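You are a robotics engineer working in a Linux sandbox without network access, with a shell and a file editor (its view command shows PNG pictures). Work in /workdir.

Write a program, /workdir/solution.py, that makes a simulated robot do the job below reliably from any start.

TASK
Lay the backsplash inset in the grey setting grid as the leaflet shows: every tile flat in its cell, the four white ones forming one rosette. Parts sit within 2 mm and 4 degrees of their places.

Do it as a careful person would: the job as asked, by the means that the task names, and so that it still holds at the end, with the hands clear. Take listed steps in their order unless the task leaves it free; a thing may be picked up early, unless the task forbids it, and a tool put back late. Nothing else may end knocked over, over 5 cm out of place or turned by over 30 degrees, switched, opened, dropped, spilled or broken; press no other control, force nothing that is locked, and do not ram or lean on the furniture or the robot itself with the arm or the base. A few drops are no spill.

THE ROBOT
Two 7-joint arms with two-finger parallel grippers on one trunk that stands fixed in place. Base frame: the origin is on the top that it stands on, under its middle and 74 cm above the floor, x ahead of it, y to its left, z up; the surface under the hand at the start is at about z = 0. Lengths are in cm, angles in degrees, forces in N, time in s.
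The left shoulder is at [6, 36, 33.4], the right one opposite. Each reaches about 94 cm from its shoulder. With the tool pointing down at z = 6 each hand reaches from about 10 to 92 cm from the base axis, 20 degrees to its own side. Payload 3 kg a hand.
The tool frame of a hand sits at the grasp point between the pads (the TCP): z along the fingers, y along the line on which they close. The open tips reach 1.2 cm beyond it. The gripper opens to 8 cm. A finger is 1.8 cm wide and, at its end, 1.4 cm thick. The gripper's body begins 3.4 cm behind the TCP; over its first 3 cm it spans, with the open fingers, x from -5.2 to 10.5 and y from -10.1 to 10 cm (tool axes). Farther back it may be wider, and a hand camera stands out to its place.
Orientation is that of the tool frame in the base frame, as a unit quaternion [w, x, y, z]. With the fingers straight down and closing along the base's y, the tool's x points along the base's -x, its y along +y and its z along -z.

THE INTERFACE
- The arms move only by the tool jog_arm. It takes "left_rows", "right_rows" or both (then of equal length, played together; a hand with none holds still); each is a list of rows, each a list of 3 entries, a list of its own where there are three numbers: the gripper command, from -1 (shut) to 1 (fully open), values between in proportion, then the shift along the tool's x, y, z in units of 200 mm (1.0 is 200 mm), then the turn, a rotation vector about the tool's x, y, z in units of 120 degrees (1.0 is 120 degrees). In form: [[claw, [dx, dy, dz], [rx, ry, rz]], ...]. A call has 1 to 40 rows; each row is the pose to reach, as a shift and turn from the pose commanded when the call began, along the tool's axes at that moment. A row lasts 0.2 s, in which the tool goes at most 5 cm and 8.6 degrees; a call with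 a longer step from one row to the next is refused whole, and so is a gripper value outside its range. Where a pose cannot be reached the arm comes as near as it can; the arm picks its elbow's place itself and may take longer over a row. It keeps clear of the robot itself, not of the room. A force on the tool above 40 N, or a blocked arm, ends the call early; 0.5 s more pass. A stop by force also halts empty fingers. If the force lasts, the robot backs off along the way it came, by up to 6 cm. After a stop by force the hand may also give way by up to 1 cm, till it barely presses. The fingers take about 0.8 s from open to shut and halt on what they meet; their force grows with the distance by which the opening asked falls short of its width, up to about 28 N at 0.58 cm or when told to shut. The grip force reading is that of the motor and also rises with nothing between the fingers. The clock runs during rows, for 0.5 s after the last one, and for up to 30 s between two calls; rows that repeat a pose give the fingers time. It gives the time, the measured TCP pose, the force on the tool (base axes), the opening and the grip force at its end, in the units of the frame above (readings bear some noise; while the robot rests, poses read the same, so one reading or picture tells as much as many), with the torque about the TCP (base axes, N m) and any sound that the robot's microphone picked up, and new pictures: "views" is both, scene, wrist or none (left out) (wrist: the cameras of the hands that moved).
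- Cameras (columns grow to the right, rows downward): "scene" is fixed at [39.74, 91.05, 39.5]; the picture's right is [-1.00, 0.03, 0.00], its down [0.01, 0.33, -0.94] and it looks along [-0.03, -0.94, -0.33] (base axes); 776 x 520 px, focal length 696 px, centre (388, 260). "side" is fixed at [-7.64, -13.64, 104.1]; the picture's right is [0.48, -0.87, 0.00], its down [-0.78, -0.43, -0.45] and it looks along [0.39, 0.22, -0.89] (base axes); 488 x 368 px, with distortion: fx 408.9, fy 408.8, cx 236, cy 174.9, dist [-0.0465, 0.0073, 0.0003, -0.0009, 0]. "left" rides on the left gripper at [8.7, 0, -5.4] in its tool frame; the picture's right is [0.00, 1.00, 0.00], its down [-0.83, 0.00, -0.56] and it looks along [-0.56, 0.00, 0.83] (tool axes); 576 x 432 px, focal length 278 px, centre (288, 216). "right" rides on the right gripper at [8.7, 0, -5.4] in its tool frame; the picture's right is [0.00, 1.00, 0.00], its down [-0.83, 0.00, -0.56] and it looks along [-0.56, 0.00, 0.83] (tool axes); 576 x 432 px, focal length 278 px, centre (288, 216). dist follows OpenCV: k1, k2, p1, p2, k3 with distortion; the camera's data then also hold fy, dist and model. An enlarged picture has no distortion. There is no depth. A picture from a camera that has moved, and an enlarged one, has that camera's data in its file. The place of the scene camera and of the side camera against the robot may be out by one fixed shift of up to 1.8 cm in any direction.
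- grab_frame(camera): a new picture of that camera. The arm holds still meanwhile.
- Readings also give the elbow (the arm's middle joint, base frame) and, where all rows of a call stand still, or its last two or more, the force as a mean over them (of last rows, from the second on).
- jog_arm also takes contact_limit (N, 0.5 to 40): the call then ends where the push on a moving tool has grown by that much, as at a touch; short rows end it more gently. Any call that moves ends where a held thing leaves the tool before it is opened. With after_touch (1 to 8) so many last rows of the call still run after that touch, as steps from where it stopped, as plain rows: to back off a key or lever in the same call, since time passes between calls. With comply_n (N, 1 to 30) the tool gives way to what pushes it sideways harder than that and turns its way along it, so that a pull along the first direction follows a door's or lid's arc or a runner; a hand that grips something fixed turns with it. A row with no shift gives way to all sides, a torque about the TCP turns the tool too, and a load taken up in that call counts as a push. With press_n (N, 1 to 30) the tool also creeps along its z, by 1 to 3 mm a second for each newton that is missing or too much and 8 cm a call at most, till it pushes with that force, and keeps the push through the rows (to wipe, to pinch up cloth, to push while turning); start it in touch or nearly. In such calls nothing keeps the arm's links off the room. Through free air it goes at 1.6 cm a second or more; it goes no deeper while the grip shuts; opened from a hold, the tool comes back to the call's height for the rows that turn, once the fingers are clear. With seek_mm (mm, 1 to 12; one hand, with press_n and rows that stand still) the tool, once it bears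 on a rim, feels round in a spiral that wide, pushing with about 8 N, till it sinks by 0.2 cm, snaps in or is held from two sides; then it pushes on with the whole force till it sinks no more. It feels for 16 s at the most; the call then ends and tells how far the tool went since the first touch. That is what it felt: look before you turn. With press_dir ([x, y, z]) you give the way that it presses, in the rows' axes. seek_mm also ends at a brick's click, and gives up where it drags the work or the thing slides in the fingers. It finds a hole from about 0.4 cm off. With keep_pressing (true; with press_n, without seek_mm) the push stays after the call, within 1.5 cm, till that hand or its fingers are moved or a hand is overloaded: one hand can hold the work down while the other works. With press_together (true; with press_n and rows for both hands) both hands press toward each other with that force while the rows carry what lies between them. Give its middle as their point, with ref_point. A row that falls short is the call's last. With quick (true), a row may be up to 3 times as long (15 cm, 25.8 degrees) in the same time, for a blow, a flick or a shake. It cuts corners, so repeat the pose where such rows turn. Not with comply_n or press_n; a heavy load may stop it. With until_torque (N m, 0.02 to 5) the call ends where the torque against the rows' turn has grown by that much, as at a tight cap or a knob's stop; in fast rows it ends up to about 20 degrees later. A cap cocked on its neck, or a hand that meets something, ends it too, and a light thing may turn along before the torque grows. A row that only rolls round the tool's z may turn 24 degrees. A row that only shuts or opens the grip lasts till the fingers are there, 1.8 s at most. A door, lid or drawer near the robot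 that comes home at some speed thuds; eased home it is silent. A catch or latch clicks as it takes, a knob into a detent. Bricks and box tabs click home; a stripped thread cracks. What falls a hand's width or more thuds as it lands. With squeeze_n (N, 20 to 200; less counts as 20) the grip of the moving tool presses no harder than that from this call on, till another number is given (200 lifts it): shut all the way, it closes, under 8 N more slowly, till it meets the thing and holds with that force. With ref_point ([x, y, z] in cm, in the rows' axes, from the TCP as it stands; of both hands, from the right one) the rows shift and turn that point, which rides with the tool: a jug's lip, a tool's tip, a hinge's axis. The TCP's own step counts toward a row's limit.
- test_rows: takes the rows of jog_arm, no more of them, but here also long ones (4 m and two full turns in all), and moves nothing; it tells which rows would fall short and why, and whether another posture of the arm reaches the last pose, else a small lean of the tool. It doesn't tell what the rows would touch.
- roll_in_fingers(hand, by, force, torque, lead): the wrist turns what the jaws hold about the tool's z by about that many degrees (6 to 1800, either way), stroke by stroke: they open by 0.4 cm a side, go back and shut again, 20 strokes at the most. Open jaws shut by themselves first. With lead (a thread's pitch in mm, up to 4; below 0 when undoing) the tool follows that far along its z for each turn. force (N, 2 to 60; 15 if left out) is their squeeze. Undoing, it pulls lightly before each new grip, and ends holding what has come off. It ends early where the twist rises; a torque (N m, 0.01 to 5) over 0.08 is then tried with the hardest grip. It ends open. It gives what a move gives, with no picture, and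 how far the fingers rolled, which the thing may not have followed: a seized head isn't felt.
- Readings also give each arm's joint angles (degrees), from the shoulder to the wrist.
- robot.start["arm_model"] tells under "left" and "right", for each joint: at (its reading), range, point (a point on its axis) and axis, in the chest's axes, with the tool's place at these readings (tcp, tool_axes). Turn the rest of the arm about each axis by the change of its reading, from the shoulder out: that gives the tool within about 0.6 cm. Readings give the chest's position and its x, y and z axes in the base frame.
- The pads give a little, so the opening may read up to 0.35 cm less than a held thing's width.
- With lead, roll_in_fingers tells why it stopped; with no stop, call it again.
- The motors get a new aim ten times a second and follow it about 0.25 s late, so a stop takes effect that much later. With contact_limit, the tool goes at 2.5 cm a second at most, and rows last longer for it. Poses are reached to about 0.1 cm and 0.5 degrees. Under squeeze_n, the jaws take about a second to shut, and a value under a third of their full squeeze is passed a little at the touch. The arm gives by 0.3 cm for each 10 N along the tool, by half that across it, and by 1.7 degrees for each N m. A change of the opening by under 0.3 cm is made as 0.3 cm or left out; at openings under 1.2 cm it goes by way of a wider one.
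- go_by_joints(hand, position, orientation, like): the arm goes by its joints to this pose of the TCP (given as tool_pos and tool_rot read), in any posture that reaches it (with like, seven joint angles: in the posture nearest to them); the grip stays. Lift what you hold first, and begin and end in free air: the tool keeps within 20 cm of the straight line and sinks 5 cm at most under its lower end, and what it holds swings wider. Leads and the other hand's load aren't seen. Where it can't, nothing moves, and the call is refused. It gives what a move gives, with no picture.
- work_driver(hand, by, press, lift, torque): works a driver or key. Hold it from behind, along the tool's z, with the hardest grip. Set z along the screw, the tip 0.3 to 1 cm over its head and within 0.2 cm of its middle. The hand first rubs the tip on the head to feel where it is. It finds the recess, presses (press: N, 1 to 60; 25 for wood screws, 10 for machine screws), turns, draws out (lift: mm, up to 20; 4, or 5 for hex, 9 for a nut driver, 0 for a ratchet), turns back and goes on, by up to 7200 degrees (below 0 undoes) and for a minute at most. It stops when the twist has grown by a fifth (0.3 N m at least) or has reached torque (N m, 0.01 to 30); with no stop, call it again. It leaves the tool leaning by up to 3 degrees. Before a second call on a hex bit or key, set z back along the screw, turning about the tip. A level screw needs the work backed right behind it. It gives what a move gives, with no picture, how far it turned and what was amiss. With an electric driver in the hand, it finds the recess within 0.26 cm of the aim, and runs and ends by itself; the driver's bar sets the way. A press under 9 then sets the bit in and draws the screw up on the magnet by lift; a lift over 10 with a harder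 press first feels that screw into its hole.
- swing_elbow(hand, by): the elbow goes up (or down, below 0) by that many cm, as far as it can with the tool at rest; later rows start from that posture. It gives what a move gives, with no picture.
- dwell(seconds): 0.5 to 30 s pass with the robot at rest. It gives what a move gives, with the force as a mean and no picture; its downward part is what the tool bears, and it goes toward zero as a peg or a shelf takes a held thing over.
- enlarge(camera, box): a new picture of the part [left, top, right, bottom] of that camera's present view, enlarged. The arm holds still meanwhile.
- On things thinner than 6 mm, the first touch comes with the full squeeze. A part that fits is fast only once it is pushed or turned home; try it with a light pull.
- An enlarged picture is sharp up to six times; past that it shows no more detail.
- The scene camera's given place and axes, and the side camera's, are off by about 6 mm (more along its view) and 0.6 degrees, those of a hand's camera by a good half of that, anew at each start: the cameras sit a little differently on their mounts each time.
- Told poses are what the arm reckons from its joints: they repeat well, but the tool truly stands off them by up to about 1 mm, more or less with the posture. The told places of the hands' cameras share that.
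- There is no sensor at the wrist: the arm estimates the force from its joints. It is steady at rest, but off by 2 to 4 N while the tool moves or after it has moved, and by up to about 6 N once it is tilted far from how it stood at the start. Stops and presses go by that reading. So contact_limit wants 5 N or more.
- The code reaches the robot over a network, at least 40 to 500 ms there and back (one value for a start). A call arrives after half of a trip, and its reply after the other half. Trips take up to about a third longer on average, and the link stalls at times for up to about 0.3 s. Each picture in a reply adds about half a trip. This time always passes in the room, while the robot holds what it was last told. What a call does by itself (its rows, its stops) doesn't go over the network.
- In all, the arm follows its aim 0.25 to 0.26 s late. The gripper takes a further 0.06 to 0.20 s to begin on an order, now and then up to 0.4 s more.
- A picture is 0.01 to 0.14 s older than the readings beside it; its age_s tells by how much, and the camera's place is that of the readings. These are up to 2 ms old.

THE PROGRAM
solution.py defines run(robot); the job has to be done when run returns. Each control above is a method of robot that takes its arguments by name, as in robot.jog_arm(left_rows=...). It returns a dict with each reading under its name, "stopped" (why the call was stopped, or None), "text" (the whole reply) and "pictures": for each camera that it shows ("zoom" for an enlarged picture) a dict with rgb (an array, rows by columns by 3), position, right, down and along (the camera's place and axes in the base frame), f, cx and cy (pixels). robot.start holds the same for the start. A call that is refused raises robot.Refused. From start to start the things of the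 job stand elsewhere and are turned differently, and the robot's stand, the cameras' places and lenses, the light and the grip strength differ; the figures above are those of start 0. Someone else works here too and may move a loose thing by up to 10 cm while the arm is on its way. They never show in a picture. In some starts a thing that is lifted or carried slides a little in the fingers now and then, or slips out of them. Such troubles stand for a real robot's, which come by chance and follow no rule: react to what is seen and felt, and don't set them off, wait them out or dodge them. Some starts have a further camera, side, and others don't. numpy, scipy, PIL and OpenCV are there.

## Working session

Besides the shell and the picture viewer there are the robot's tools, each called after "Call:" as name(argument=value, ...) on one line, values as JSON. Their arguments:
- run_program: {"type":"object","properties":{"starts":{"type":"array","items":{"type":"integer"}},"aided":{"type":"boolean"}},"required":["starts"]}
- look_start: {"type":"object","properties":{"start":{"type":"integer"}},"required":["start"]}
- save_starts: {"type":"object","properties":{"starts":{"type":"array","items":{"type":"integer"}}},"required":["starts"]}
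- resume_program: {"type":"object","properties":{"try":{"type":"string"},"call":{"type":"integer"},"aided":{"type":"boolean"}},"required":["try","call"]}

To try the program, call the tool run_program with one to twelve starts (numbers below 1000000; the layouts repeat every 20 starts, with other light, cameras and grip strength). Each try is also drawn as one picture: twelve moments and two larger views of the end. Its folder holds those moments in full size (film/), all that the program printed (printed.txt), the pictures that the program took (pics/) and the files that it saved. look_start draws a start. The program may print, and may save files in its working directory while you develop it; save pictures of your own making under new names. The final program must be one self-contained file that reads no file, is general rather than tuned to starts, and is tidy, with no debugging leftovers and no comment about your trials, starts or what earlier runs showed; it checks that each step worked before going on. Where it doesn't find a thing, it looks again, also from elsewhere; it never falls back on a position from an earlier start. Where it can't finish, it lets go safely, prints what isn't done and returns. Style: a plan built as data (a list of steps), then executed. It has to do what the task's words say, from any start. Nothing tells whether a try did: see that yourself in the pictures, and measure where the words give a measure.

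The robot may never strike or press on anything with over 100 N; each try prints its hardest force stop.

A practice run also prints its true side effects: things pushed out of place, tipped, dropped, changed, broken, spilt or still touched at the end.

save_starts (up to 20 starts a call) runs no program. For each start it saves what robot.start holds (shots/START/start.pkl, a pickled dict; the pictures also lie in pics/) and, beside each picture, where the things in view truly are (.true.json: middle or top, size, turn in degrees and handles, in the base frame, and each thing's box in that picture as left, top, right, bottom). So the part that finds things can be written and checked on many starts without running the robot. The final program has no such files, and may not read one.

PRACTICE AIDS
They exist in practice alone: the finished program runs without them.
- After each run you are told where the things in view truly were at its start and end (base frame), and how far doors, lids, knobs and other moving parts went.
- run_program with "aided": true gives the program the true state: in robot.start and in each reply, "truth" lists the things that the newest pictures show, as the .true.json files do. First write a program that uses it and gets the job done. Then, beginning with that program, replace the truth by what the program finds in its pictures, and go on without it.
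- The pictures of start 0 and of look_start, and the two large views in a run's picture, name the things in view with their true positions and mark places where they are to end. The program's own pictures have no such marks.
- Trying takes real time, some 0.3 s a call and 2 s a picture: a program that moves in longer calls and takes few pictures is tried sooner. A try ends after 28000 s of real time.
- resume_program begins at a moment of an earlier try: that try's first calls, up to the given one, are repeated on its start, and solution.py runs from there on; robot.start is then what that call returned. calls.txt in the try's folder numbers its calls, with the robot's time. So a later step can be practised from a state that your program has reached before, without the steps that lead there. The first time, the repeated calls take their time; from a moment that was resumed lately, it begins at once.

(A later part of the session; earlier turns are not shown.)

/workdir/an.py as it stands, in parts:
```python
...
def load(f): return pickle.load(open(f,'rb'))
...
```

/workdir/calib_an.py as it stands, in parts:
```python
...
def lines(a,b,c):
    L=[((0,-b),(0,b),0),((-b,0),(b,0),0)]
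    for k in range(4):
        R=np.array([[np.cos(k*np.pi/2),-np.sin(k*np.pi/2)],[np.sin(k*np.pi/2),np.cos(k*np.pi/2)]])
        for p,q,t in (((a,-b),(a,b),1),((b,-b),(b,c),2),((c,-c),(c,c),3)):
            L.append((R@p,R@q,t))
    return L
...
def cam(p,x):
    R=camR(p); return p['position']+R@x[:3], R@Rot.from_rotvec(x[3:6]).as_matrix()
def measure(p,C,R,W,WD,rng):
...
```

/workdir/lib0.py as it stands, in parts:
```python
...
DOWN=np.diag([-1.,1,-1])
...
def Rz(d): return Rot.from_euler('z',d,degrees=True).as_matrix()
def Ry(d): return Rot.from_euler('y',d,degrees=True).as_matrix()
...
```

Call:
run_program(starts=[12,13,14,15,16,17,18,19])

```text
start 12: the program ran to its end; ended at 77 s after 28 calls; force stops 0; side effects: none; picture: runs/009_start12/film.png
truly, at the start (base frame, cm): rosette tile middle [16.2, 14.9, 0.5], turned 25.0 degrees; blue border tile middle [14.0, -4.6, 0.5], turned -15.0 degrees; yellow border tile middle [22.9, -15.3, 0.5], turned 13.0 degrees; red corner tile middle [20.8, 37.2, 0.5], turned -116.0 degrees; green pencil trim middle [43.1, 31.0, 0.8], turned -87.0 degrees; rosette tile middle [10.4, 24.3, 0.5], turned -79.0 degrees; blue border tile middle [16.9, -21.6, 0.5], turned -5.0 degrees; yellow border tile middle [23.0, -27.9, 0.5], turned -24.0 degrees; red corner tile middle [21.1, 27.6, 0.5], turned -131.0 degrees; green pencil trim middle [48.8, 29.3, 0.8], turned -89.0 degrees; rosette tile middle [26.4, 21.4, 0.5], turned 169.0 degrees; blue border tile middle [41.1, -11.6, 0.5], turned -4.0 degrees; yellow border tile middle [31.2, -17.3, 0.5], turned -16.0 degrees; red corner tile middle [25.5, 32.9, 0.5], turned -94.0 degrees; green pencil trim middle [40.8, -26.1, 0.8], turned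 -83.0 degrees; rosette tile middle [37.2, 29.7, 0.5], turned -71.0 degrees
truly, at the end (base frame, cm): rosette tile middle [16.2, 14.9, 0.5], turned 25.0 degrees; blue border tile middle [14.0, -4.6, 0.5], turned -15.0 degrees; yellow border tile middle [22.9, -15.3, 0.5], turned 13.0 degrees; red corner tile middle [20.8, 37.2, 0.5], turned -116.0 degrees; green pencil trim middle [43.1, 31.0, 0.8], turned -87.0 degrees; rosette tile middle [10.4, 24.3, 0.5], turned -79.0 degrees; blue border tile middle [16.9, -21.6, 0.5], turned -5.0 degrees; yellow border tile middle [23.0, -27.9, 0.5], turned -24.0 degrees; red corner tile middle [21.1, 27.6, 0.5], turned -131.0 degrees; green pencil trim middle [48.8, 29.3, 0.8], turned -89.0 degrees; rosette tile middle [26.4, 21.4, 0.5], turned 169.0 degrees; blue border tile middle [41.1, -11.6, 0.5], turned -4.0 degrees; yellow border tile middle [31.2, -17.3, 0.5], turned -16.0 degrees; red corner tile middle [25.5, 32.9, 0.5], turned -94.0 degrees; green pencil trim middle [40.8, -26.1, 0.8], turned -83.0 degrees; rosette tile middle [37.2, 29.7, 0.5], turned -71.0 degrees

start 13: the program ran to its end; ended at 71 s after 28 calls; force stops 0; side effects: none; picture: runs/009_start13/film.png
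truly, at the start (base frame, cm): rosette tile middle [16.8, 16.4, 0.5], turned -22.0 degrees; blue border tile middle [11.6, -2.4, 0.5], turned 7.0 degrees; yellow border tile middle [12.4, -15.9, 0.5], turned -39.0 degrees; red corner tile middle [13.1, 26.1, 0.5], turned -94.0 degrees; green pencil trim middle [43.4, 26.3, 0.8], turned -95.0 degrees; rosette tile middle [21.1, 25.2, 0.5], turned -114.0 degrees; blue border tile middle [20.9, -22.2, 0.5], turned 14.0 degrees; yellow border tile middle [15.9, -27.7, 0.5], turned 7.0 degrees; red corner tile middle [24.2, 38.2, 0.5], turned -110.0 degrees; green pencil trim middle [48.4, 30.2, 0.8], turned -88.0 degrees; rosette tile middle [29.8, 21.8, 0.5], turned 172.0 degrees; blue border tile middle [28.6, -17.6, 0.5], turned -21.0 degrees; yellow border tile middle [22.8, -11.5, 0.5], turned 1.0 degrees; red corner tile middle [38.0, 37.7, 0.5], turned -86.0 degrees; green pencil trim middle [40.3, -24.0, 0.8], turned -86.0 degrees; rosette tile middle [32.1, 30.7, 0.5], turned -109.0 degrees
truly, at the end (base frame, cm): rosette tile middle [16.8, 16.4, 0.5], turned -22.0 degrees; blue border tile middle [11.6, -2.4, 0.5], turned 7.0 degrees; yellow border tile middle [12.4, -15.9, 0.5], turned -39.0 degrees; red corner tile middle [13.1, 26.1, 0.5], turned -94.0 degrees; green pencil trim middle [43.4, 26.3, 0.8], turned -95.0 degrees; rosette tile middle [21.1, 25.2, 0.5], turned -114.0 degrees; blue border tile middle [20.9, -22.2, 0.5], turned 14.0 degrees; yellow border tile middle [15.9, -27.7, 0.5], turned 7.0 degrees; red corner tile middle [24.2, 38.2, 0.5], turned -110.0 degrees; green pencil trim middle [48.4, 30.2, 0.8], turned -88.0 degrees; rosette tile middle [29.8, 21.8, 0.5], turned 172.0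 degrees; blue border tile middle [28.6, -17.6, 0.5], turned -21.0 degrees; yellow border tile middle [22.8, -11.5, 0.5], turned 1.0 degrees; red corner tile middle [38.0, 37.7, 0.5], turned -86.0 degrees; green pencil trim middle [40.3, -24.0, 0.8], turned -86.0 degrees; rosette tile middle [32.1, 30.7, 0.5], turned -109.0 degrees

start 14: the program ran to its end; ended at 82 s after 28 calls; force stops 0; side effects: none; picture: runs/009_start14/film.png
truly, at the start (base frame, cm): rosette tile middle [17.4, 22.0, 0.5], turned 22.0 degrees; blue border tile middle [15.9, 0.5, 0.5], turned 4.0 degrees; yellow border tile middle [16.7, -8.2, 0.5], turned -26.0 degrees; red corner tile middle [25.6, 30.2, 0.5], turned -86.0 degrees; green pencil trim middle [42.5, 28.8, 0.8], turned -94.0 degrees; rosette tile middle [17.3, 31.3, 0.5], turned -87.0 degrees; blue border tile middle [25.4, -21.2, 0.5], turned 7.0 degrees; yellow border tile middle [16.6, -24.2, 0.5], turned 34.0 degrees; red corner tile middle [37.5, 29.9, 0.5], turned -109.0 degrees; green pencil trim middle [48.4, 29.6, 0.8], turned -90.0 degrees; rosette tile middle [25.0, 22.2, 0.5], turned 166.0 degrees; blue border tile middle [35.2, -17.5, 0.5], turned -17.0 degrees; yellow border tile middle [32.0, -12.7, 0.5], turned -2.0 degrees; red corner tile middle [31.2, 29.6, 0.5], turned -101.0 degrees; green pencil trim middle [41.4, -19.5, 0.8], turned -97.0 degrees; rosette tile middle [32.1, 22.3, 0.5], turned -94.0 degrees
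truly, at the end (base frame, cm): rosette tile middle [17.4, 22.0, 0.5], turned 22.0 degrees; blue border tile middle [15.9, 0.5, 0.5], turned 4.0 degrees; yellow border tile middle [16.7, -8.2, 0.5], turned -26.0 degrees; red corner tile middle [25.6, 30.2, 0.5], turned -86.0 degrees; green pencil trim middle [42.5, 28.8, 0.8], turned -94.0 degrees; rosette tile middle [17.3, 31.3, 0.5], turned -87.0 degrees; blue border tile middle [25.4, -21.2, 0.5], turned 7.0 degrees; yellow border tile middle [16.6, -24.2, 0.5], turned 34.0 degrees; red corner tile middle [37.5, 29.9, 0.5], turned -109.0 degrees; green pencil trim middle [48.4, 29.6, 0.8], turned -90.0 degrees; rosette tile middle [25.0, 22.2, 0.5], turned 166.0 degrees; blue border tile middle [35.2, -17.5, 0.5], turned -17.0 degrees; yellow border tile middle [32.0, -12.7, 0.5], turned -2.0 degrees; red corner tile middle [31.2, 29.6, 0.5], turned -101.0 degrees; green pencil trim middle [41.4, -19.5, 0.8], turned -97.0 degrees; rosette tile middle [32.1, 22.3, 0.5], turned -94.0 degrees

start 15: the program ran to its end; ended at 74 s after 28 calls; force stops 0; side effects: none; picture: runs/009_start15/film.png
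truly, at the start (base frame, cm): rosette tile middle [20.2, 18.8, 0.5], turned 27.0 degrees; blue border tile middle [22.2, -12.5, 0.5], turned 16.0 degrees; yellow border tile middle [17.3, -18.0, 0.5], turned -19.0 degrees; red corner tile middle [17.9, 37.1, 0.5], turned -73.0 degrees; green pencil trim middle [44.0, 27.9, 0.8], turned -95.0 degrees; rosette tile middle [20.8, 29.0, 0.5], turned -101.0 degrees; blue border tile middle [16.4, -25.3, 0.5], turned 24.0 degrees; yellow border tile middle [23.7, -28.8, 0.5], turned -4.0 degrees; red corner tile middle [29.8, 37.7, 0.5], turned -80.0 degrees; green pencil trim middle [48.0, 28.8, 0.8], turned -90.0 degrees; rosette tile middle [28.9, 21.4, 0.5], turned 162.0 degrees; blue border tile middle [31.7, -18.2, 0.5], turned -3.0 degrees; yellow border tile middle [30.4, -12.1, 0.5], turned -17.0 degrees; red corner tile middle [39.2, 30.3, 0.5], turned -121.0 degrees; green pencil trim middle [41.6, -25.6, 0.8], turned -91.0 degrees; rosette tile middle [32.5, 29.1, 0.5], turned -82.0 degrees
truly, at the end (base frame, cm): rosette tile middle [20.2, 18.8, 0.5], turned 27.0 degrees; blue border tile middle [22.2, -12.5, 0.5], turned 16.0 degrees; yellow border tile middle [17.3, -18.0, 0.5], turned -19.0 degrees; red corner tile middle [17.9, 37.1, 0.5], turned -73.0 degrees; green pencil trim middle [44.0, 27.9, 0.8], turned -95.0 degrees; rosette tile middle [20.8, 29.0, 0.5], turned -101.0 degrees; blue border tile middle [16.4, -25.3, 0.5], turned 24.0 degrees; yellow border tile middle [23.7, -28.8, 0.5], turned -4.0 degrees; red corner tile middle [29.8, 37.7, 0.5], turned -80.0 degrees; green pencil trim middle [48.0, 28.8, 0.8], turned -90.0 degrees; rosette tile middle [28.9, 21.4, 0.5], turned 162.0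 degrees; blue border tile middle [31.7, -18.2, 0.5], turned -3.0 degrees; yellow border tile middle [30.4, -12.1, 0.5], turned -17.0 degrees; red corner tile middle [39.2, 30.3, 0.5], turned -121.0 degrees; green pencil trim middle [41.6, -25.6, 0.8], turned -91.0 degrees; rosette tile middle [32.5, 29.1, 0.5], turned -82.0 degrees

start 16: the program ran to its end; ended at 69 s after 28 calls; force stops 0; side effects: none; picture: runs/009_start16/film.png
truly, at the start (base frame, cm): rosette tile middle [18.8, 19.1, 0.5], turned 18.0 degrees; blue border tile middle [14.3, -0.3, 0.5], turned -29.0 degrees; yellow border tile middle [25.6, -12.0, 0.5], turned -14.0 degrees; red corner tile middle [9.4, 24.8, 0.5], turned -56.0 degrees; green pencil trim middle [42.6, 29.4, 0.8], turned -89.0 degrees; rosette tile middle [17.4, 30.6, 0.5], turned -77.0 degrees; blue border tile middle [23.9, -21.2, 0.5], turned 26.0 degrees; yellow border tile middle [17.0, -25.9, 0.5], turned -38.0 degrees; red corner tile middle [35.6, 32.3, 0.5], turned -83.0 degrees; green pencil trim middle [47.6, 26.7, 0.8], turned -90.0 degrees; rosette tile middle [31.0, 22.9, 0.5], turned 174.0 degrees; blue border tile middle [32.9, -18.3, 0.5], turned 2.0 degrees; yellow border tile middle [32.6, -12.1, 0.5], turned -14.0 degrees; red corner tile middle [27.1, 38.2, 0.5], turned -108.0 degrees; green pencil trim middle [40.3, -22.3, 0.8], turned -80.0 degrees; rosette tile middle [26.0, 29.9, 0.5], turned -77.0 degrees
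truly, at the end (base frame, cm): rosette tile middle [18.8, 19.1, 0.5], turned 18.0 degrees; blue border tile middle [14.3, -0.3, 0.5], turned -29.0 degrees; yellow border tile middle [25.6, -12.0, 0.5], turned -14.0 degrees; red corner tile middle [9.4, 24.8, 0.5], turned -56.0 degrees; green pencil trim middle [42.6, 29.4, 0.8], turned -89.0 degrees; rosette tile middle [17.4, 30.6, 0.5], turned -77.0 degrees; blue border tile middle [23.9, -21.2, 0.5], turned 26.0 degrees; yellow border tile middle [17.0, -25.9, 0.5], turned -38.0 degrees; red corner tile middle [35.6, 32.3, 0.5], turned -83.0 degrees; green pencil trim middle [47.6, 26.7, 0.8], turned -90.0 degrees; rosette tile middle [31.0, 22.9, 0.5], turned 174.0 degrees; blue border tile middle [32.9, -18.3, 0.5], turned 2.0 degrees; yellow border tile middle [32.6, -12.1, 0.5], turned -14.0 degrees; red corner tile middle [27.1, 38.2, 0.5], turned -108.0 degrees; green pencil trim middle [40.3, -22.3, 0.8], turned -80.0 degrees; rosette tile middle [26.0, 29.9, 0.5], turned -77.0 degrees

start 17: the program ran to its end; ended at 81 s after 28 calls; force stops 0; side effects: none; picture: runs/009_start17/film.png
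truly, at the start (base frame, cm): rosette tile middle [17.3, 13.6, 0.5], turned -2.0 degrees; blue border tile middle [17.6, -5.8, 0.5], turned 18.0 degrees; yellow border tile middle [14.2, -15.9, 0.5], turned 11.0 degrees; red corner tile middle [17.6, 37.6, 0.5], turned -123.0 degrees; green pencil trim middle [43.9, 28.8, 0.8], turned -90.0 degrees; rosette tile middle [21.6, 27.0, 0.5], turned -109.0 degrees; blue border tile middle [25.1, -15.5, 0.5], turned 14.0 degrees; yellow border tile middle [15.4, -27.5, 0.5], turned -35.0 degrees; red corner tile middle [28.2, 32.3, 0.5], turned -59.0 degrees; green pencil trim middle [52.2, 31.4, 0.8], turned -98.0 degrees; rosette tile middle [32.8, 20.7, 0.5], turned 179.0 degrees; blue border tile middle [33.2, -17.7, 0.5], turned 2.0 degrees; yellow border tile middle [33.3, -12.5, 0.5], turned -16.0 degrees; red corner tile middle [26.9, 38.6, 0.5], turned -85.0 degrees; green pencil trim middle [40.5, -19.8, 0.8], turned -84.0 degrees; rosette tile middle [36.4, 30.6, 0.5], turned -71.0 degrees
truly, at the end (base frame, cm): rosette tile middle [17.3, 13.6, 0.5], turned -2.0 degrees; blue border tile middle [17.6, -5.8, 0.5], turned 18.0 degrees; yellow border tile middle [14.2, -15.9, 0.5], turned 11.0 degrees; red corner tile middle [17.6, 37.6, 0.5], turned -123.0 degrees; green pencil trim middle [43.9, 28.8, 0.8], turned -90.0 degrees; rosette tile middle [21.6, 27.0, 0.5], turned -109.0 degrees; blue border tile middle [25.1, -15.5, 0.5], turned 14.0 degrees; yellow border tile middle [15.4, -27.5, 0.5], turned -35.0 degrees; red corner tile middle [28.2, 32.3, 0.5], turned -59.0 degrees; green pencil trim middle [52.2, 31.4, 0.8], turned -98.0 degrees; rosette tile middle [32.8, 20.7, 0.5], turned 179.0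 degrees; blue border tile middle [33.2, -17.7, 0.5], turned 2.0 degrees; yellow border tile middle [33.3, -12.5, 0.5], turned -16.0 degrees; red corner tile middle [26.9, 38.6, 0.5], turned -85.0 degrees; green pencil trim middle [40.5, -19.8, 0.8], turned -84.0 degrees; rosette tile middle [36.4, 30.6, 0.5], turned -71.0 degrees

start 18: the program ran to its end; ended at 76 s after 28 calls; force stops 0; side effects: none; picture: runs/009_start18/film.png
truly, at the start (base frame, cm): rosette tile middle [22.4, 20.7, 0.5], turned -21.0 degrees; blue border tile middle [20.6, -12.0, 0.5], turned -16.0 degrees; yellow border tile middle [20.6, -17.7, 0.5], turned -12.0 degrees; red corner tile middle [21.3, 38.4, 0.5], turned -104.0 degrees; green pencil trim middle [43.1, 26.8, 0.8], turned -99.0 degrees; rosette tile middle [16.7, 28.9, 0.5], turned -107.0 degrees; blue border tile middle [17.5, -22.9, 0.5], turned 5.0 degrees; yellow border tile middle [26.5, -34.3, 0.5], turned -9.0 degrees; red corner tile middle [35.1, 31.1, 0.5], turned -83.0 degrees; green pencil trim middle [48.0, 29.2, 0.8], turned -90.0 degrees; rosette tile middle [32.1, 21.5, 0.5], turned -168.0 degrees; blue border tile middle [30.5, -19.2, 0.5], turned -1.0 degrees; yellow border tile middle [28.9, -11.7, 0.5], turned -8.0 degrees; red corner tile middle [36.0, 37.1, 0.5], turned -55.0 degrees; green pencil trim middle [39.6, -19.4, 0.8], turned -84.0 degrees; rosette tile middle [29.7, 29.7, 0.5], turned -88.0 degrees
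truly, at the end (base frame, cm): rosette tile middle [22.4, 20.7, 0.5], turned -21.0 degrees; blue border tile middle [20.6, -12.0, 0.5], turned -16.0 degrees; yellow border tile middle [20.6, -17.7, 0.5], turned -12.0 degrees; red corner tile middle [21.3, 38.4, 0.5], turned -104.0 degrees; green pencil trim middle [43.1, 26.8, 0.8], turned -99.0 degrees; rosette tile middle [16.7, 28.9, 0.5], turned -107.0 degrees; blue border tile middle [17.5, -22.9, 0.5], turned 5.0 degrees; yellow border tile middle [26.5, -34.3, 0.5], turned -9.0 degrees; red corner tile middle [35.1, 31.1, 0.5], turned -83.0 degrees; green pencil trim middle [48.0, 29.2, 0.8], turned -90.0 degrees; rosette tile middle [32.1, 21.5, 0.5], turned -168.0 degrees; blue border tile middle [30.5, -19.2, 0.5], turned -1.0 degrees; yellow border tile middle [28.9, -11.7, 0.5], turned -8.0 degrees; red corner tile middle [36.0, 37.1, 0.5], turned -55.0 degrees; green pencil trim middle [39.6, -19.4, 0.8], turned -84.0 degrees; rosette tile middle [29.7, 29.7, 0.5], turned -88.0 degrees

start 19: the program ran to its end; ended at 76 s after 28 calls; force stops 0; side effects: none; picture: runs/009_start19/film.png
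truly, at the start (base frame, cm): rosette tile middle [14.6, 20.5, 0.5], turned -24.0 degrees; blue border tile middle [19.6, -12.0, 0.5], turned 10.0 degrees; yellow border tile middle [12.7, -13.4, 0.5], turned 24.0 degrees; red corner tile middle [23.3, 37.5, 0.5], turned -81.0 degrees; green pencil trim middle [42.0, 27.6, 0.8], turned -90.0 degrees; rosette tile middle [19.1, 31.4, 0.5], turned -95.0 degrees; blue border tile middle [17.4, -21.0, 0.5], turned 29.0 degrees; yellow border tile middle [29.4, -34.3, 0.5], turned 2.0 degrees; red corner tile middle [29.1, 36.9, 0.5], turned -99.0 degrees; green pencil trim middle [48.2, 29.3, 0.8], turned -86.0 degrees; rosette tile middle [27.0, 20.8, 0.5], turned 172.0 degrees; blue border tile middle [34.0, -18.2, 0.5], turned -7.0 degrees; yellow border tile middle [29.0, -12.5, 0.5], turned -4.0 degrees; red corner tile middle [37.3, 29.0, 0.5], turned -56.0 degrees; green pencil trim middle [41.1, -21.1, 0.8], turned -90.0 degrees; rosette tile middle [30.8, 29.6, 0.5], turned -96.0 degrees
truly, at the end (base frame, cm): rosette tile middle [14.6, 20.5, 0.5], turned -24.0 degrees; blue border tile middle [19.6, -12.0, 0.5], turned 10.0 degrees; yellow border tile middle [12.7, -13.4, 0.5], turned 24.0 degrees; red corner tile middle [23.3, 37.5, 0.5], turned -81.0 degrees; green pencil trim middle [42.0, 27.6, 0.8], turned -90.0 degrees; rosette tile middle [19.1, 31.4, 0.5], turned -95.0 degrees; blue border tile middle [17.4, -21.0, 0.5], turned 29.0 degrees; yellow border tile middle [29.4, -34.3, 0.5], turned 2.0 degrees; red corner tile middle [29.1, 36.9, 0.5], turned -99.0 degrees; green pencil trim middle [48.2, 29.3, 0.8], turned -86.0 degrees; rosette tile middle [27.0, 20.8, 0.5], turned 172.0 degrees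; blue border tile middle [34.0, -18.2, 0.5], turned -7.0 degrees; yellow border tile middle [29.0, -12.5, 0.5], turned -4.0 degrees; red corner tile middle [37.3, 29.0, 0.5], turned -56.0 degrees; green pencil trim middle [41.1, -21.1, 0.8], turned -90.0 degrees; rosette tile middle [30.8, 29.6, 0.5], turned -96.0 degrees
```

```bash
cd /workdir; mkdir -p src data; for i in $(seq 0 19); do ln -sfn $(ls -d /workdir/runs/00[789]_start$i) data/$i; done
cat > src/a_base.py <<'E'
"""Lay the backsplash inset: rosette, blue and yellow border, red corners, green trims.

Lengths are in cm, angles in degrees.  Poses are 4 x 4 matrices in the base frame; a part's
frame lies in the middle of its underside with x along its length.
"""
import itertools
from dataclasses import dataclass, field

import cv2
import numpy as np
from scipy import ndimage
from scipy.optimize import least_squares
from scipy.spatial.transform import Rotation

# The kit.
SIZE = {"rosette": (4.8, 4.8, 1.0), "blue": (4.8, 2.4, 1.0), "yellow": (4.8, 2.4, 1.0),
        "red": (2.4, 2.4, 1.0), "trim": (17.2, 1.4, 1.6)}
RIBS = (5.15, 7.9, 9.65)
FRAME_HALF, FRAME_Z, FLOOR_Z, RIB_Z = 11.7, 1.2, 1.5, 1.95

# The robot.
SIDE = {"left": 1, "right": -1}
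OTHER = {"left": "right", "right": "left"}
TIP = 1.22
CAMERA_AT = np.array([8.7, 0.0, -5.4])
CAMERA_AXES = np.array([[0.0, -0.827, -0.5622], [1.0, 0.0, 0.0], [0.0, -0.5622, 0.827]])


# ---------------------------------------------------------------- geometry

def pose(position=(0, 0, 0), rotation=None):
    result = np.eye(4)
    result[:3, 3] = position
    if rotation is not None:
        result[:3, :3] = rotation
    return result


def turn(axis, angle):
    return Rotation.from_euler(axis, angle, degrees=True).as_matrix()


def flat_pose(x, y, z, yaw):
    return pose((x, y, z), turn("z", yaw))


def nudge(vector):
    """The pose of a shift and a rotation vector."""
    return pose(vector[:3], Rotation.from_rotvec(vector[3:6], degrees=True).as_matrix())


def shifted(frame, shift):
    return pose(frame[:3, 3] + shift, frame[:3, :3])


def raised(frame, z):
    return shifted(frame, (0, 0, z - frame[2, 3]))


def inverse(frame):
    return np.linalg.inv(frame)


def apply(frame, points):
    return np.asarray(points, float) @ frame[:3, :3].T + frame[:3, 3]


def wrap(angle, period=360):
    return (angle + period / 2) % period - period / 2


def heading(vector):
    return np.degrees(np.arctan2(vector[1], vector[0]))


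def direction(angle):
    return np.array([np.cos(np.radians(angle)), np.sin(np.radians(angle)), 0.0])


def yaw_of(frame):
    return heading(frame[:2, 0])


def tilt_of(frame):
    return np.degrees(np.arccos(np.clip(frame[2, 2], -1, 1)))


def apart(a, b):
    """Level distance between two poses."""
    return np.linalg.norm(a[:2, 3] - b[:2, 3])


def angle_between(a, b):
    return np.degrees(Rotation.from_matrix(a[:3, :3].T @ b[:3, :3]).magnitude())


def tool_axes(yaw=0.0, tilt=0.0):
    """Fingers down; at yaw 0 the camera is on the robot's side, and tilt raises it."""
    return turn("z", yaw) @ turn("y", tilt) @ np.diag([-1.0, 1.0, -1.0])


def tool_yaw(frame):
    return wrap(heading(frame[:2, 1]) - 90)


def box_points(low, high, step=None):
    """The corners of a box, or a lattice through it."""
    counts = [2 if step is None else int(np.ceil((b - a) / step)) + 1 for a, b in zip(low, high)]
    axes = [np.linspace(a, b, n) for a, b, n in zip(low, high, counts)]
    return np.stack(np.meshgrid(*axes, indexing="ij"), -1).reshape(-1, 3)


def part_points(kind, step=None):
    length, width, height = SIZE[kind]
    return box_points((-length / 2, -width / 2, 0), (length / 2, width / 2, height), step)


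def finger_boxes(opening):
    """Pads and shanks of both fingers in the tool frame."""
    half = opening / 2
    boxes = []
    for side in (1, -1):
        boxes.append(((-0.92, side * half, -0.65), (0.92, side * (half + 1.45), TIP)))
        boxes.append(((-1.1, side * (half + 0.7), -3.4), (1.1, side * (half + 2.7), -0.6)))
    return [(np.minimum(a, b), np.maximum(a, b)) for a, b in boxes]


# ---------------------------------------------------------------- pictures

class View:
    """A picture of a hand's camera, with the camera's pose corrected by its mount."""

    def __init__(self, picture, opening, mount):
        self.rgb = picture["rgb"]
        self.f = picture["f"]
        self.centre = np.array([picture["cx"], picture["cy"]])
        axes = np.stack([picture["right"], picture["down"], picture["along"]], 1)
        self.told = pose(picture["position"], Rotation.from_matrix(axes).as_matrix())
        self.tool = self.told @ inverse(pose(CAMERA_AT, Rotation.from_matrix(CAMERA_AXES).as_matrix()))
        self.opening = opening
        self.remount(mount)

    def remount(self, mount):
        self.frame = self.told @ nudge(mount)
        self.eye = self.frame[:3, 3]
        self.clear = np.zeros(self.rgb.shape[:2], np.uint8)
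        self.clear[3:-3, 3:-3] = 1
        for low, high in finger_boxes(self.opening) + [((-2.3, -10, -6), (2.3, 10, -3.4))]:
            self.cover(apply(self.tool, box_points(np.subtract(low, 0.08), np.add(high, 0.08))))

    def cover(self, points):
        """Mark what lies behind the hull of these points as hidden."""
        depth = (points - self.eye) @ self.frame[:3, 2]
        if depth.min() > 0.2:
            hull = cv2.convexHull(np.round(self.project(points)).astype(np.int32))
            cv2.fillConvexPoly(self.clear, hull, 0)

    def project(self, points, frame=None):
        frame = self.frame if frame is None else frame
        local = (np.asarray(points) - frame[:3, 3]) @ frame[:3, :3]
        return self.centre + self.f * local[..., :2] / np.maximum(local[..., 2:], 0.05)

    def sample(self, pixels, image=None):
        image = self.rgb.astype(np.float32) if image is None else image
        grid = np.clip(pixels - 0.5, -9, 9999).astype(np.float32)
        grid = grid.reshape(len(grid), -1, 2)
        values = cv2.remap(image, grid[..., 0], grid[..., 1], cv2.INTER_LINEAR)
        return values.reshape(pixels.shape[:-1] + image.shape[2:])

    def shows(self, pixels):
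        return self.sample(pixels, self.clear.astype(np.float32)) > 0.99

    def scale(self, point):
        """Pixels a cm at this point."""
        return self.f / np.linalg.norm(point - self.eye)


class Chart:
    """A level patch of the table as a raster: rows run along x and columns along y."""

    def __init__(self, centre, half, step):
        self.step = step
        self.origin = np.asarray(centre[:2], float) - half
        count = np.round(2 * np.broadcast_to(half, 2) / step).astype(int) + 1
        cells = np.stack(np.meshgrid(*map(np.arange, count), indexing="ij"), -1)
        self.xy = self.origin + cells * step

    def render(self, view, z):
        pixels = view.project(np.dstack([self.xy, np.full(self.xy.shape[:2], z)]))
        return view.sample(pixels), view.shows(pixels)

    def stamp(self, length, width, yaw, reach):
        """A turned rectangle with soft edges, in a raster that spans reach each way."""
        span = np.arange(-round(reach / self.step), round(reach / self.step) + 1) * self.step
        local = np.stack(np.meshgrid(span, span, indexing="ij"), -1) @ turn("z", yaw)[:2, :2]
        inside = np.min(np.array([length, width]) / 2 - np.abs(local), -1)
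        return np.clip(inside / self.step + 0.5, 0, 1).astype(np.float32)


def peak(response):
    """Place (between the samples) and height of the highest value in each row."""
    at = np.clip(response.argmax(1), 1, response.shape[1] - 2)
    rows = np.arange(len(at))
    before, top, after = response[rows, at - 1], response[rows, at], response[rows, at + 1]
    offset = 0.5 * (before - after) / np.minimum(before - 2 * top + after, -1e-9)
    return at + np.clip(offset, -0.5, 0.5), np.where(top >= np.maximum(before, after), top, 0)


def along_lines(lines, step):
    """Points along line segments, with their directions and the numbers of their lines."""
    points, ways, numbers = [], [], []
    for number, (start, end) in enumerate(lines):
        start, way = np.asarray(start, float), np.subtract(end, start)
        count = max(int(np.linalg.norm(way) / step), 1)
        points.append(start + np.outer((np.arange(count) + 0.5) / count, way))
        ways.append(np.tile(way / np.linalg.norm(way), (count, 1)))
        numbers.append(np.full(count, number))
    return np.concatenate(points), np.concatenate(ways), np.concatenate(numbers)


def cross_profiles(view, points, ways, offsets):
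    """The picture's colours across model lines, at these offsets in pixels."""
    pixels = view.project(points)
    tangent = view.project(points + 0.02 * ways) - pixels
    tangent /= np.linalg.norm(tangent, axis=1, keepdims=True) + 1e-9
    normal = np.stack([-tangent[:, 1], tangent[:, 0]], 1)
    across = pixels[:, None] + normal[:, None] * offsets[None, :, None]
    colours = view.sample(across[:, :, None] + tangent[:, None, None] * np.arange(-2, 3)[:, None])
    return pixels, normal, colours.mean(2)

E
cat > src/b_grid.py <<'E'

# ---------------------------------------------------------------- the grid

def rib_lines():
    inner, border, outer = RIBS
    quarter = [((inner, -border, 0), (inner, border, 0)), ((border, -border, 0), (border, outer, 0)),
               ((outer, -outer, 0), (outer, outer, 0)), ((0, 0, 0), (border, 0, 0))]
    return [np.array(line) @ turn("z", 90 * k).T + (0, 0, RIB_Z) for k in range(4) for line in quarter]


RIB_POINTS, RIB_WAYS, _ = along_lines(rib_lines(), 0.4)


def spot_grid(view):
    """The rough pose of the grey square in its wooden frame, or None."""
    chart = Chart((35, 0), (30, 40), 0.25)
    colour, shown = chart.render(view, FLOOR_Z)
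    warmth = (colour[..., 0] - colour[..., 2]) / (colour[..., 0] + colour[..., 2] + 10)
    warmth = np.where(shown, warmth, np.median(warmth[shown])).astype(np.float32)
    best = (0.6, None)
    for yaw in np.arange(-45, 45, 1.5):
        whole = chart.stamp(2 * FRAME_HALF, 2 * FRAME_HALF, yaw, 17)
        grey = chart.stamp(2 * RIBS[2], 2 * RIBS[2], yaw, 17)
        pattern = whole * grey.sum() / whole.sum() - grey
        mean, square, match = (cv2.filter2D(image, -1, kernel) for image, kernel in
                               ((warmth, whole), (warmth ** 2, whole), (warmth, pattern)))
        spread = np.maximum(square - mean ** 2 / whole.sum(), 1.0)
        score = match / np.sqrt(spread * (pattern ** 2).sum())
        at = np.unravel_index(score.argmax(), score.shape)
        if score[at] > best[0]:
            best = (score[at], flat_pose(*chart.xy[at], 0, yaw))
    return best[1]


def rib_ridges(view, grid, reach):
    """How much each rib point looks like a bright line at offsets up to reach (cm)."""
    points, ways = apply(grid, RIB_POINTS), RIB_WAYS @ grid[:3, :3].T
    across = np.cross(ways, (0, 0, 1))
    span = reach * view.scale(grid[:3, 3]) * 1.5 + 4
    offsets = np.arange(-span, span, 0.25)
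    pixels, normal, colours = cross_profiles(view, points, ways, offsets)
    gain = ((view.project(points + 0.01 * across) - pixels) * normal).sum(1) / 0.01
    ridge = -ndimage.gaussian_filter1d(colours.mean(2), 3.5, axis=1, order=2) * 3.5 ** 2
    ridge /= ndimage.uniform_filter1d(colours.mean(2), 25, axis=1) + 20
    limit = np.minimum(np.maximum(reach * np.abs(gain), 1.5), span - 3)
    shown = np.all([view.shows(pixels + k * normal * (limit[:, None] + 2)) for k in (-1, 0, 1)], 0)
    ridge[(np.abs(offsets) > limit[:, None]) | ~shown[:, None]] = 0
    return pixels, normal, gain, offsets, np.maximum(ridge, 0), shown


def slide_onto_ribs(view, grid, reach=1.3):
    """The grid shifted to where its ribs best cover the picture's bright lines."""
    _, _, gain, offsets, ridge, _ = rib_ridges(view, grid, reach)
    across = np.cross(RIB_WAYS, (0, 0, 1))
    shifts = np.arange(-reach, reach, 0.03)
    found = [0.0, 0.0, 0.0]
    for axis in (0, 1):
        votes = sum(np.interp(shifts * across[i, axis] * gain[i], offsets, np.minimum(ridge[i], 0.08))
                    for i in np.flatnonzero(np.abs(across[:, axis]) > 0.5))
        found[axis] = shifts[ndimage.gaussian_filter1d(votes, 4).argmax()]
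    return grid @ pose(found)


def rib_marks(view, grid, reach):
    """Rib points that are found in the picture: their numbers, pixels and normals."""
    pixels, normal, _, offsets, ridge, shown = rib_ridges(view, grid, reach)
    at, height = peak(ridge)
    found = np.flatnonzero(height > 0.03)
    offset = np.interp(at, np.arange(len(offsets)), offsets)
    return found, (pixels + normal * offset[:, None])[found], normal[found], shown.sum()


def calibrate(views, grid, mount):
    """Fit the camera's mount and the grid's pose to pictures of the empty grid.

    Also returns the share of the ribs in view that the fit explains.
    """
    def misses(x):
        points = apply(flat_pose(x[6], x[7], 0, x[8]), RIB_POINTS)
        return np.concatenate([((view.project(points[found], view.told @ nudge(x)) - pixels) * normal).sum(1)
                               for view, (found, pixels, normal, _) in zip(views, marks)])

    x = np.r_[mount, grid[:2, 3], yaw_of(grid)]
    for reach in (0.55, 0.3, 0.15, 0.1):
        marks = [rib_marks(view, slide_onto_ribs(view, grid) if reach > 0.5 else grid, reach) for view in views]
        x = least_squares(lambda x: np.r_[misses(x), x[:6] * 0.4], x, loss="soft_l1" if reach > 0.5 else "cauchy",
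                          f_scale=0.15 + reach, max_nfev=30).x
        grid = flat_pose(x[6], x[7], 0, x[8])
        for view in views:
            view.remount(x[:6])
    return grid, x[:6], np.sum(np.abs(misses(x)) < 0.8) / max(sum(mark[3] for mark in marks), 1)

E
cat > dev.py <<'E'
import glob,pickle,json,time,sys,os
exec(''.join(open(f).read() for f in sorted(glob.glob('/workdir/src/*.py'))))
np.set_printoptions(precision=3,suppress=True,linewidth=170)
def ld(f): return pickle.load(open(f,'rb'))
def truth(i): return json.load(open(f'/workdir/shots/{i}/pics/000_scene.true.json'))['things']
KIND={'ros':'rosette','blu':'blue','yel':'yellow','red':'red','gre':'trim'}
def montage(L,cols,name='/workdir/tmp/m.png'):
    L=[np.clip(x,0,255).astype(np.uint8) for x in L]
    while len(L)%cols: L.append(L[0]*0)
    cv2.imwrite(name,np.vstack([np.hstack(L[i:i+cols]) for i in range(0,len(L),cols)])[:,:,::-1])
E
cat > t_cal.py <<'E'
exec(open('dev.py').read())
out={}
for i in range(20):
  for h in ('right','left'):
    t=time.time()
    m=np.zeros(6); vs=[View(ld(f'data/{i}/{h}_top.pkl'),8,m)]
    g=spot_grid(vs[0]); g0=g
    g,m,q=calibrate(vs,g,m); qs=[q]
    for k in range(5):
        vs.append(View(ld(f'data/{i}/{h}_cal{k}.pkl'),8,m))
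        if k in (0,2,4): g,m,q=calibrate(vs,g,m); qs.append(q)
    out[i,h]=(g,m)
    print(i,h[0],g[:2,3],round(yaw_of(g),2),m,np.round(qs,2),round(time.time()-t,1))
pickle.dump(out,open('tmp/cal.pkl','wb'))
E
python3 t_cal.py
```

```text
0 r [34.163  3.756] -0.12 [ 0.331  0.185 -0.15  -0.217  0.216  0.029] [0.92 0.95 0.96 0.95] 2.8
0 l [34.114  3.763] -0.32 [ 0.196  0.41  -0.173  0.101  0.051  0.283] [0.93 0.96 0.92 0.91] 2.7
1 r [34.022 18.381] 0.03 [14.589 -0.33   0.801 -0.355 -0.146 -0.206] [0.96 0.95 0.77 0.68] 2.7
1 l [34.313  3.738] -0.15 [ 0.269 -0.082 -0.516  0.039 -0.44  -0.03 ] [0.87 0.85 0.85 0.85] 2.6
2 r [34.094  1.013] 0.25 [-2.788 -0.26  -0.046  0.114 -0.155 -0.194] [0.84 0.86 0.7  0.51] 2.7
2 l [34.102  3.841] 0.1 [-0.047  0.141 -0.234  0.16  -0.022 -0.338] [0.95 0.92 0.87 0.79] 2.7
3 r [33.823 26.605] -0.35 [23.083 -0.347  0.495  0.031  0.231  0.371] [0.83 0.89 0.82 0.8 ] 2.6
3 l [34.114  3.831] 0.15 [ 0.212  0.081 -0.171  0.081  0.456 -0.402] [0.87 0.87 0.75 0.91] 2.9
4 r [34.25  3.84] -0.25 [ 0.061  0.045 -0.87  -0.048 -0.096  0.044] [0.88 0.91 0.95 0.95] 2.6
4 l [34.306  3.871] 0.11 [-0.078  0.331 -1.198 -0.125 -0.051 -0.196] [0.91 0.92 0.86 0.87] 2.7
5 r [34.141  3.8  ] -0.16 [-0.079  0.09  -0.323  0.131  0.618 -0.004] [0.85 0.91 0.92 0.92] 2.6
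5 l [33.222  7.562] -4.82 [ 4.499 -1.018 -0.436  0.4   -1.299  4.636] [0.9  0.89 0.6  0.41] 2.7
6 r [34.201  3.738] -0.13 [ 0.18   0.057  0.045  0.353 -0.133 -0.088] [0.92 0.94 0.93 0.93] 2.7
6 l [34.341 13.368] -0.16 [ 9.759 -0.287  0.187 -0.    -0.026  0.42 ] [0.88 0.89 0.82 0.67] 2.8
7 r [34.262  3.706] -0.02 [-0.236  0.005  0.481  0.43  -0.421  0.29 ] [0.91 0.92 0.91 0.91] 2.6
7 l [34.315  3.693] 0.25 [ 0.087  0.153  0.294  0.604 -0.108 -0.339] [0.94 0.93 0.91 0.92] 2.7
8 r [34.247  3.779] -0.39 [ 0.298 -0.008 -0.837  0.47   0.119  0.642] [0.84 0.89 0.91 0.9 ] 2.6
8 l [34.169 -4.197] -0.06 [-7.927  0.063 -0.303 -0.299 -0.237 -0.228] [0.85 0.84 0.7  0.56] 2.5
9 r [34.13   3.689] 0.76 [ 0.345  0.014  0.41  -0.236  0.077 -0.578] [0.83 0.88 0.89 0.89] 2.6
9 l [34.096 -5.997] -0.29 [-9.799  0.392  0.002  0.462 -0.234 -0.07 ] [0.9  0.91 0.78 0.64] 2.4
10 r [34.303  3.891] 0.41 [-0.159 -0.129  0.153 -0.168  0.198 -0.286] [0.88 0.92 0.93 0.94] 2.6
10 l [34.3    3.829] -0.23 [-0.091  0.183  0.465  0.168 -0.549  0.237] [0.95 0.93 0.9  0.91] 2.6
11 r [34.147  3.924] 0.65 [-0.111 -0.288 -0.104  0.375 -0.012 -0.638] [0.92 0.94 0.96 0.91] 2.6
11 l [34.186  3.853] 0.38 [-0.181 -0.196 -0.017 -0.219  0.094 -0.041] [0.93 0.93 0.93 0.93] 2.6
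12 r [34.116  3.787] -0.25 [ 0.019 -0.242 -0.005 -0.001 -0.398  0.344] [0.85 0.89 0.9  0.88] 2.6
12 l [34.125  3.782] -0.1 [ 0.169  0.272  0.122 -0.137 -0.269 -0.478] [0.93 0.94 0.92 0.92] 2.6
13 r [34.114  3.87 ] 0.3 [-0.004 -0.246 -0.101  0.042  0.185 -0.138] [0.92 0.95 0.94 0.95] 2.5
13 l [34.109  3.889] -0.01 [-0.085  0.093 -0.269 -0.046  0.058  0.027] [0.82 0.84 0.83 0.87] 2.5
14 r [34.082 16.907] 0.19 [13.121 -0.017 -0.283  0.083 -0.069  0.019] [0.8  0.86 0.8  0.64] 2.3
14 l [34.143  3.885] 0.17 [-0.096  0.222 -0.373 -0.226  0.025  0.041] [0.89 0.93 0.92 0.93] 2.4
15 r [34.086  3.678] 0.06 [ 0.077 -0.199 -0.43  -0.068  0.437 -0.048] [0.83 0.89 0.93 0.93] 2.5
15 l [33.036  4.566] 14.66 [ -1.016  -0.771  -0.507  -0.059   3.942 -14.266] [0.9  0.91 0.58 0.46] 2.8
16 r [34.237  3.777] -0.24 [-0.3   -0.395 -0.161  0.43  -0.025  0.332] [0.85 0.91 0.9  0.9 ] 2.5
16 l [ 34.467 -10.912] 0.51 [-15.132   0.131   0.917  -0.168   0.118  -0.473] [0.86 0.91 0.74 0.66] 2.4
17 r [34.152  3.795] -0.18 [-0.205  0.183 -0.111 -0.174 -0.374 -0.086] [0.95 0.97 0.96 0.96] 2.7
17 l [34.141  5.567] -0.17 [ 1.975 -0.079 -0.597  0.169 -0.02   0.336] [0.94 0.89 0.72 0.58] 2.5
18 r [34.322  3.86 ] -0.14 [-0.152 -0.133  0.344  0.157  0.283 -0.072] [0.94 0.96 0.97 0.95] 2.4
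18 l [33.242  5.03 ] -4.59 [ 1.913 -0.69   0.286  0.225 -1.322  4.553] [0.96 0.93 0.59 0.48] 2.7
19 r [34.151  3.82 ] -0.06 [-0.129 -0.066  0.595  0.155 -0.322  0.326] [0.88 0.92 0.92 0.92] 2.4
19 l [34.124  3.816] 0.21 [ 0.198 -0.102 -0.176  0.261  0.333 -0.293] [0.89 0.93 0.9  0.91] 2.5
```

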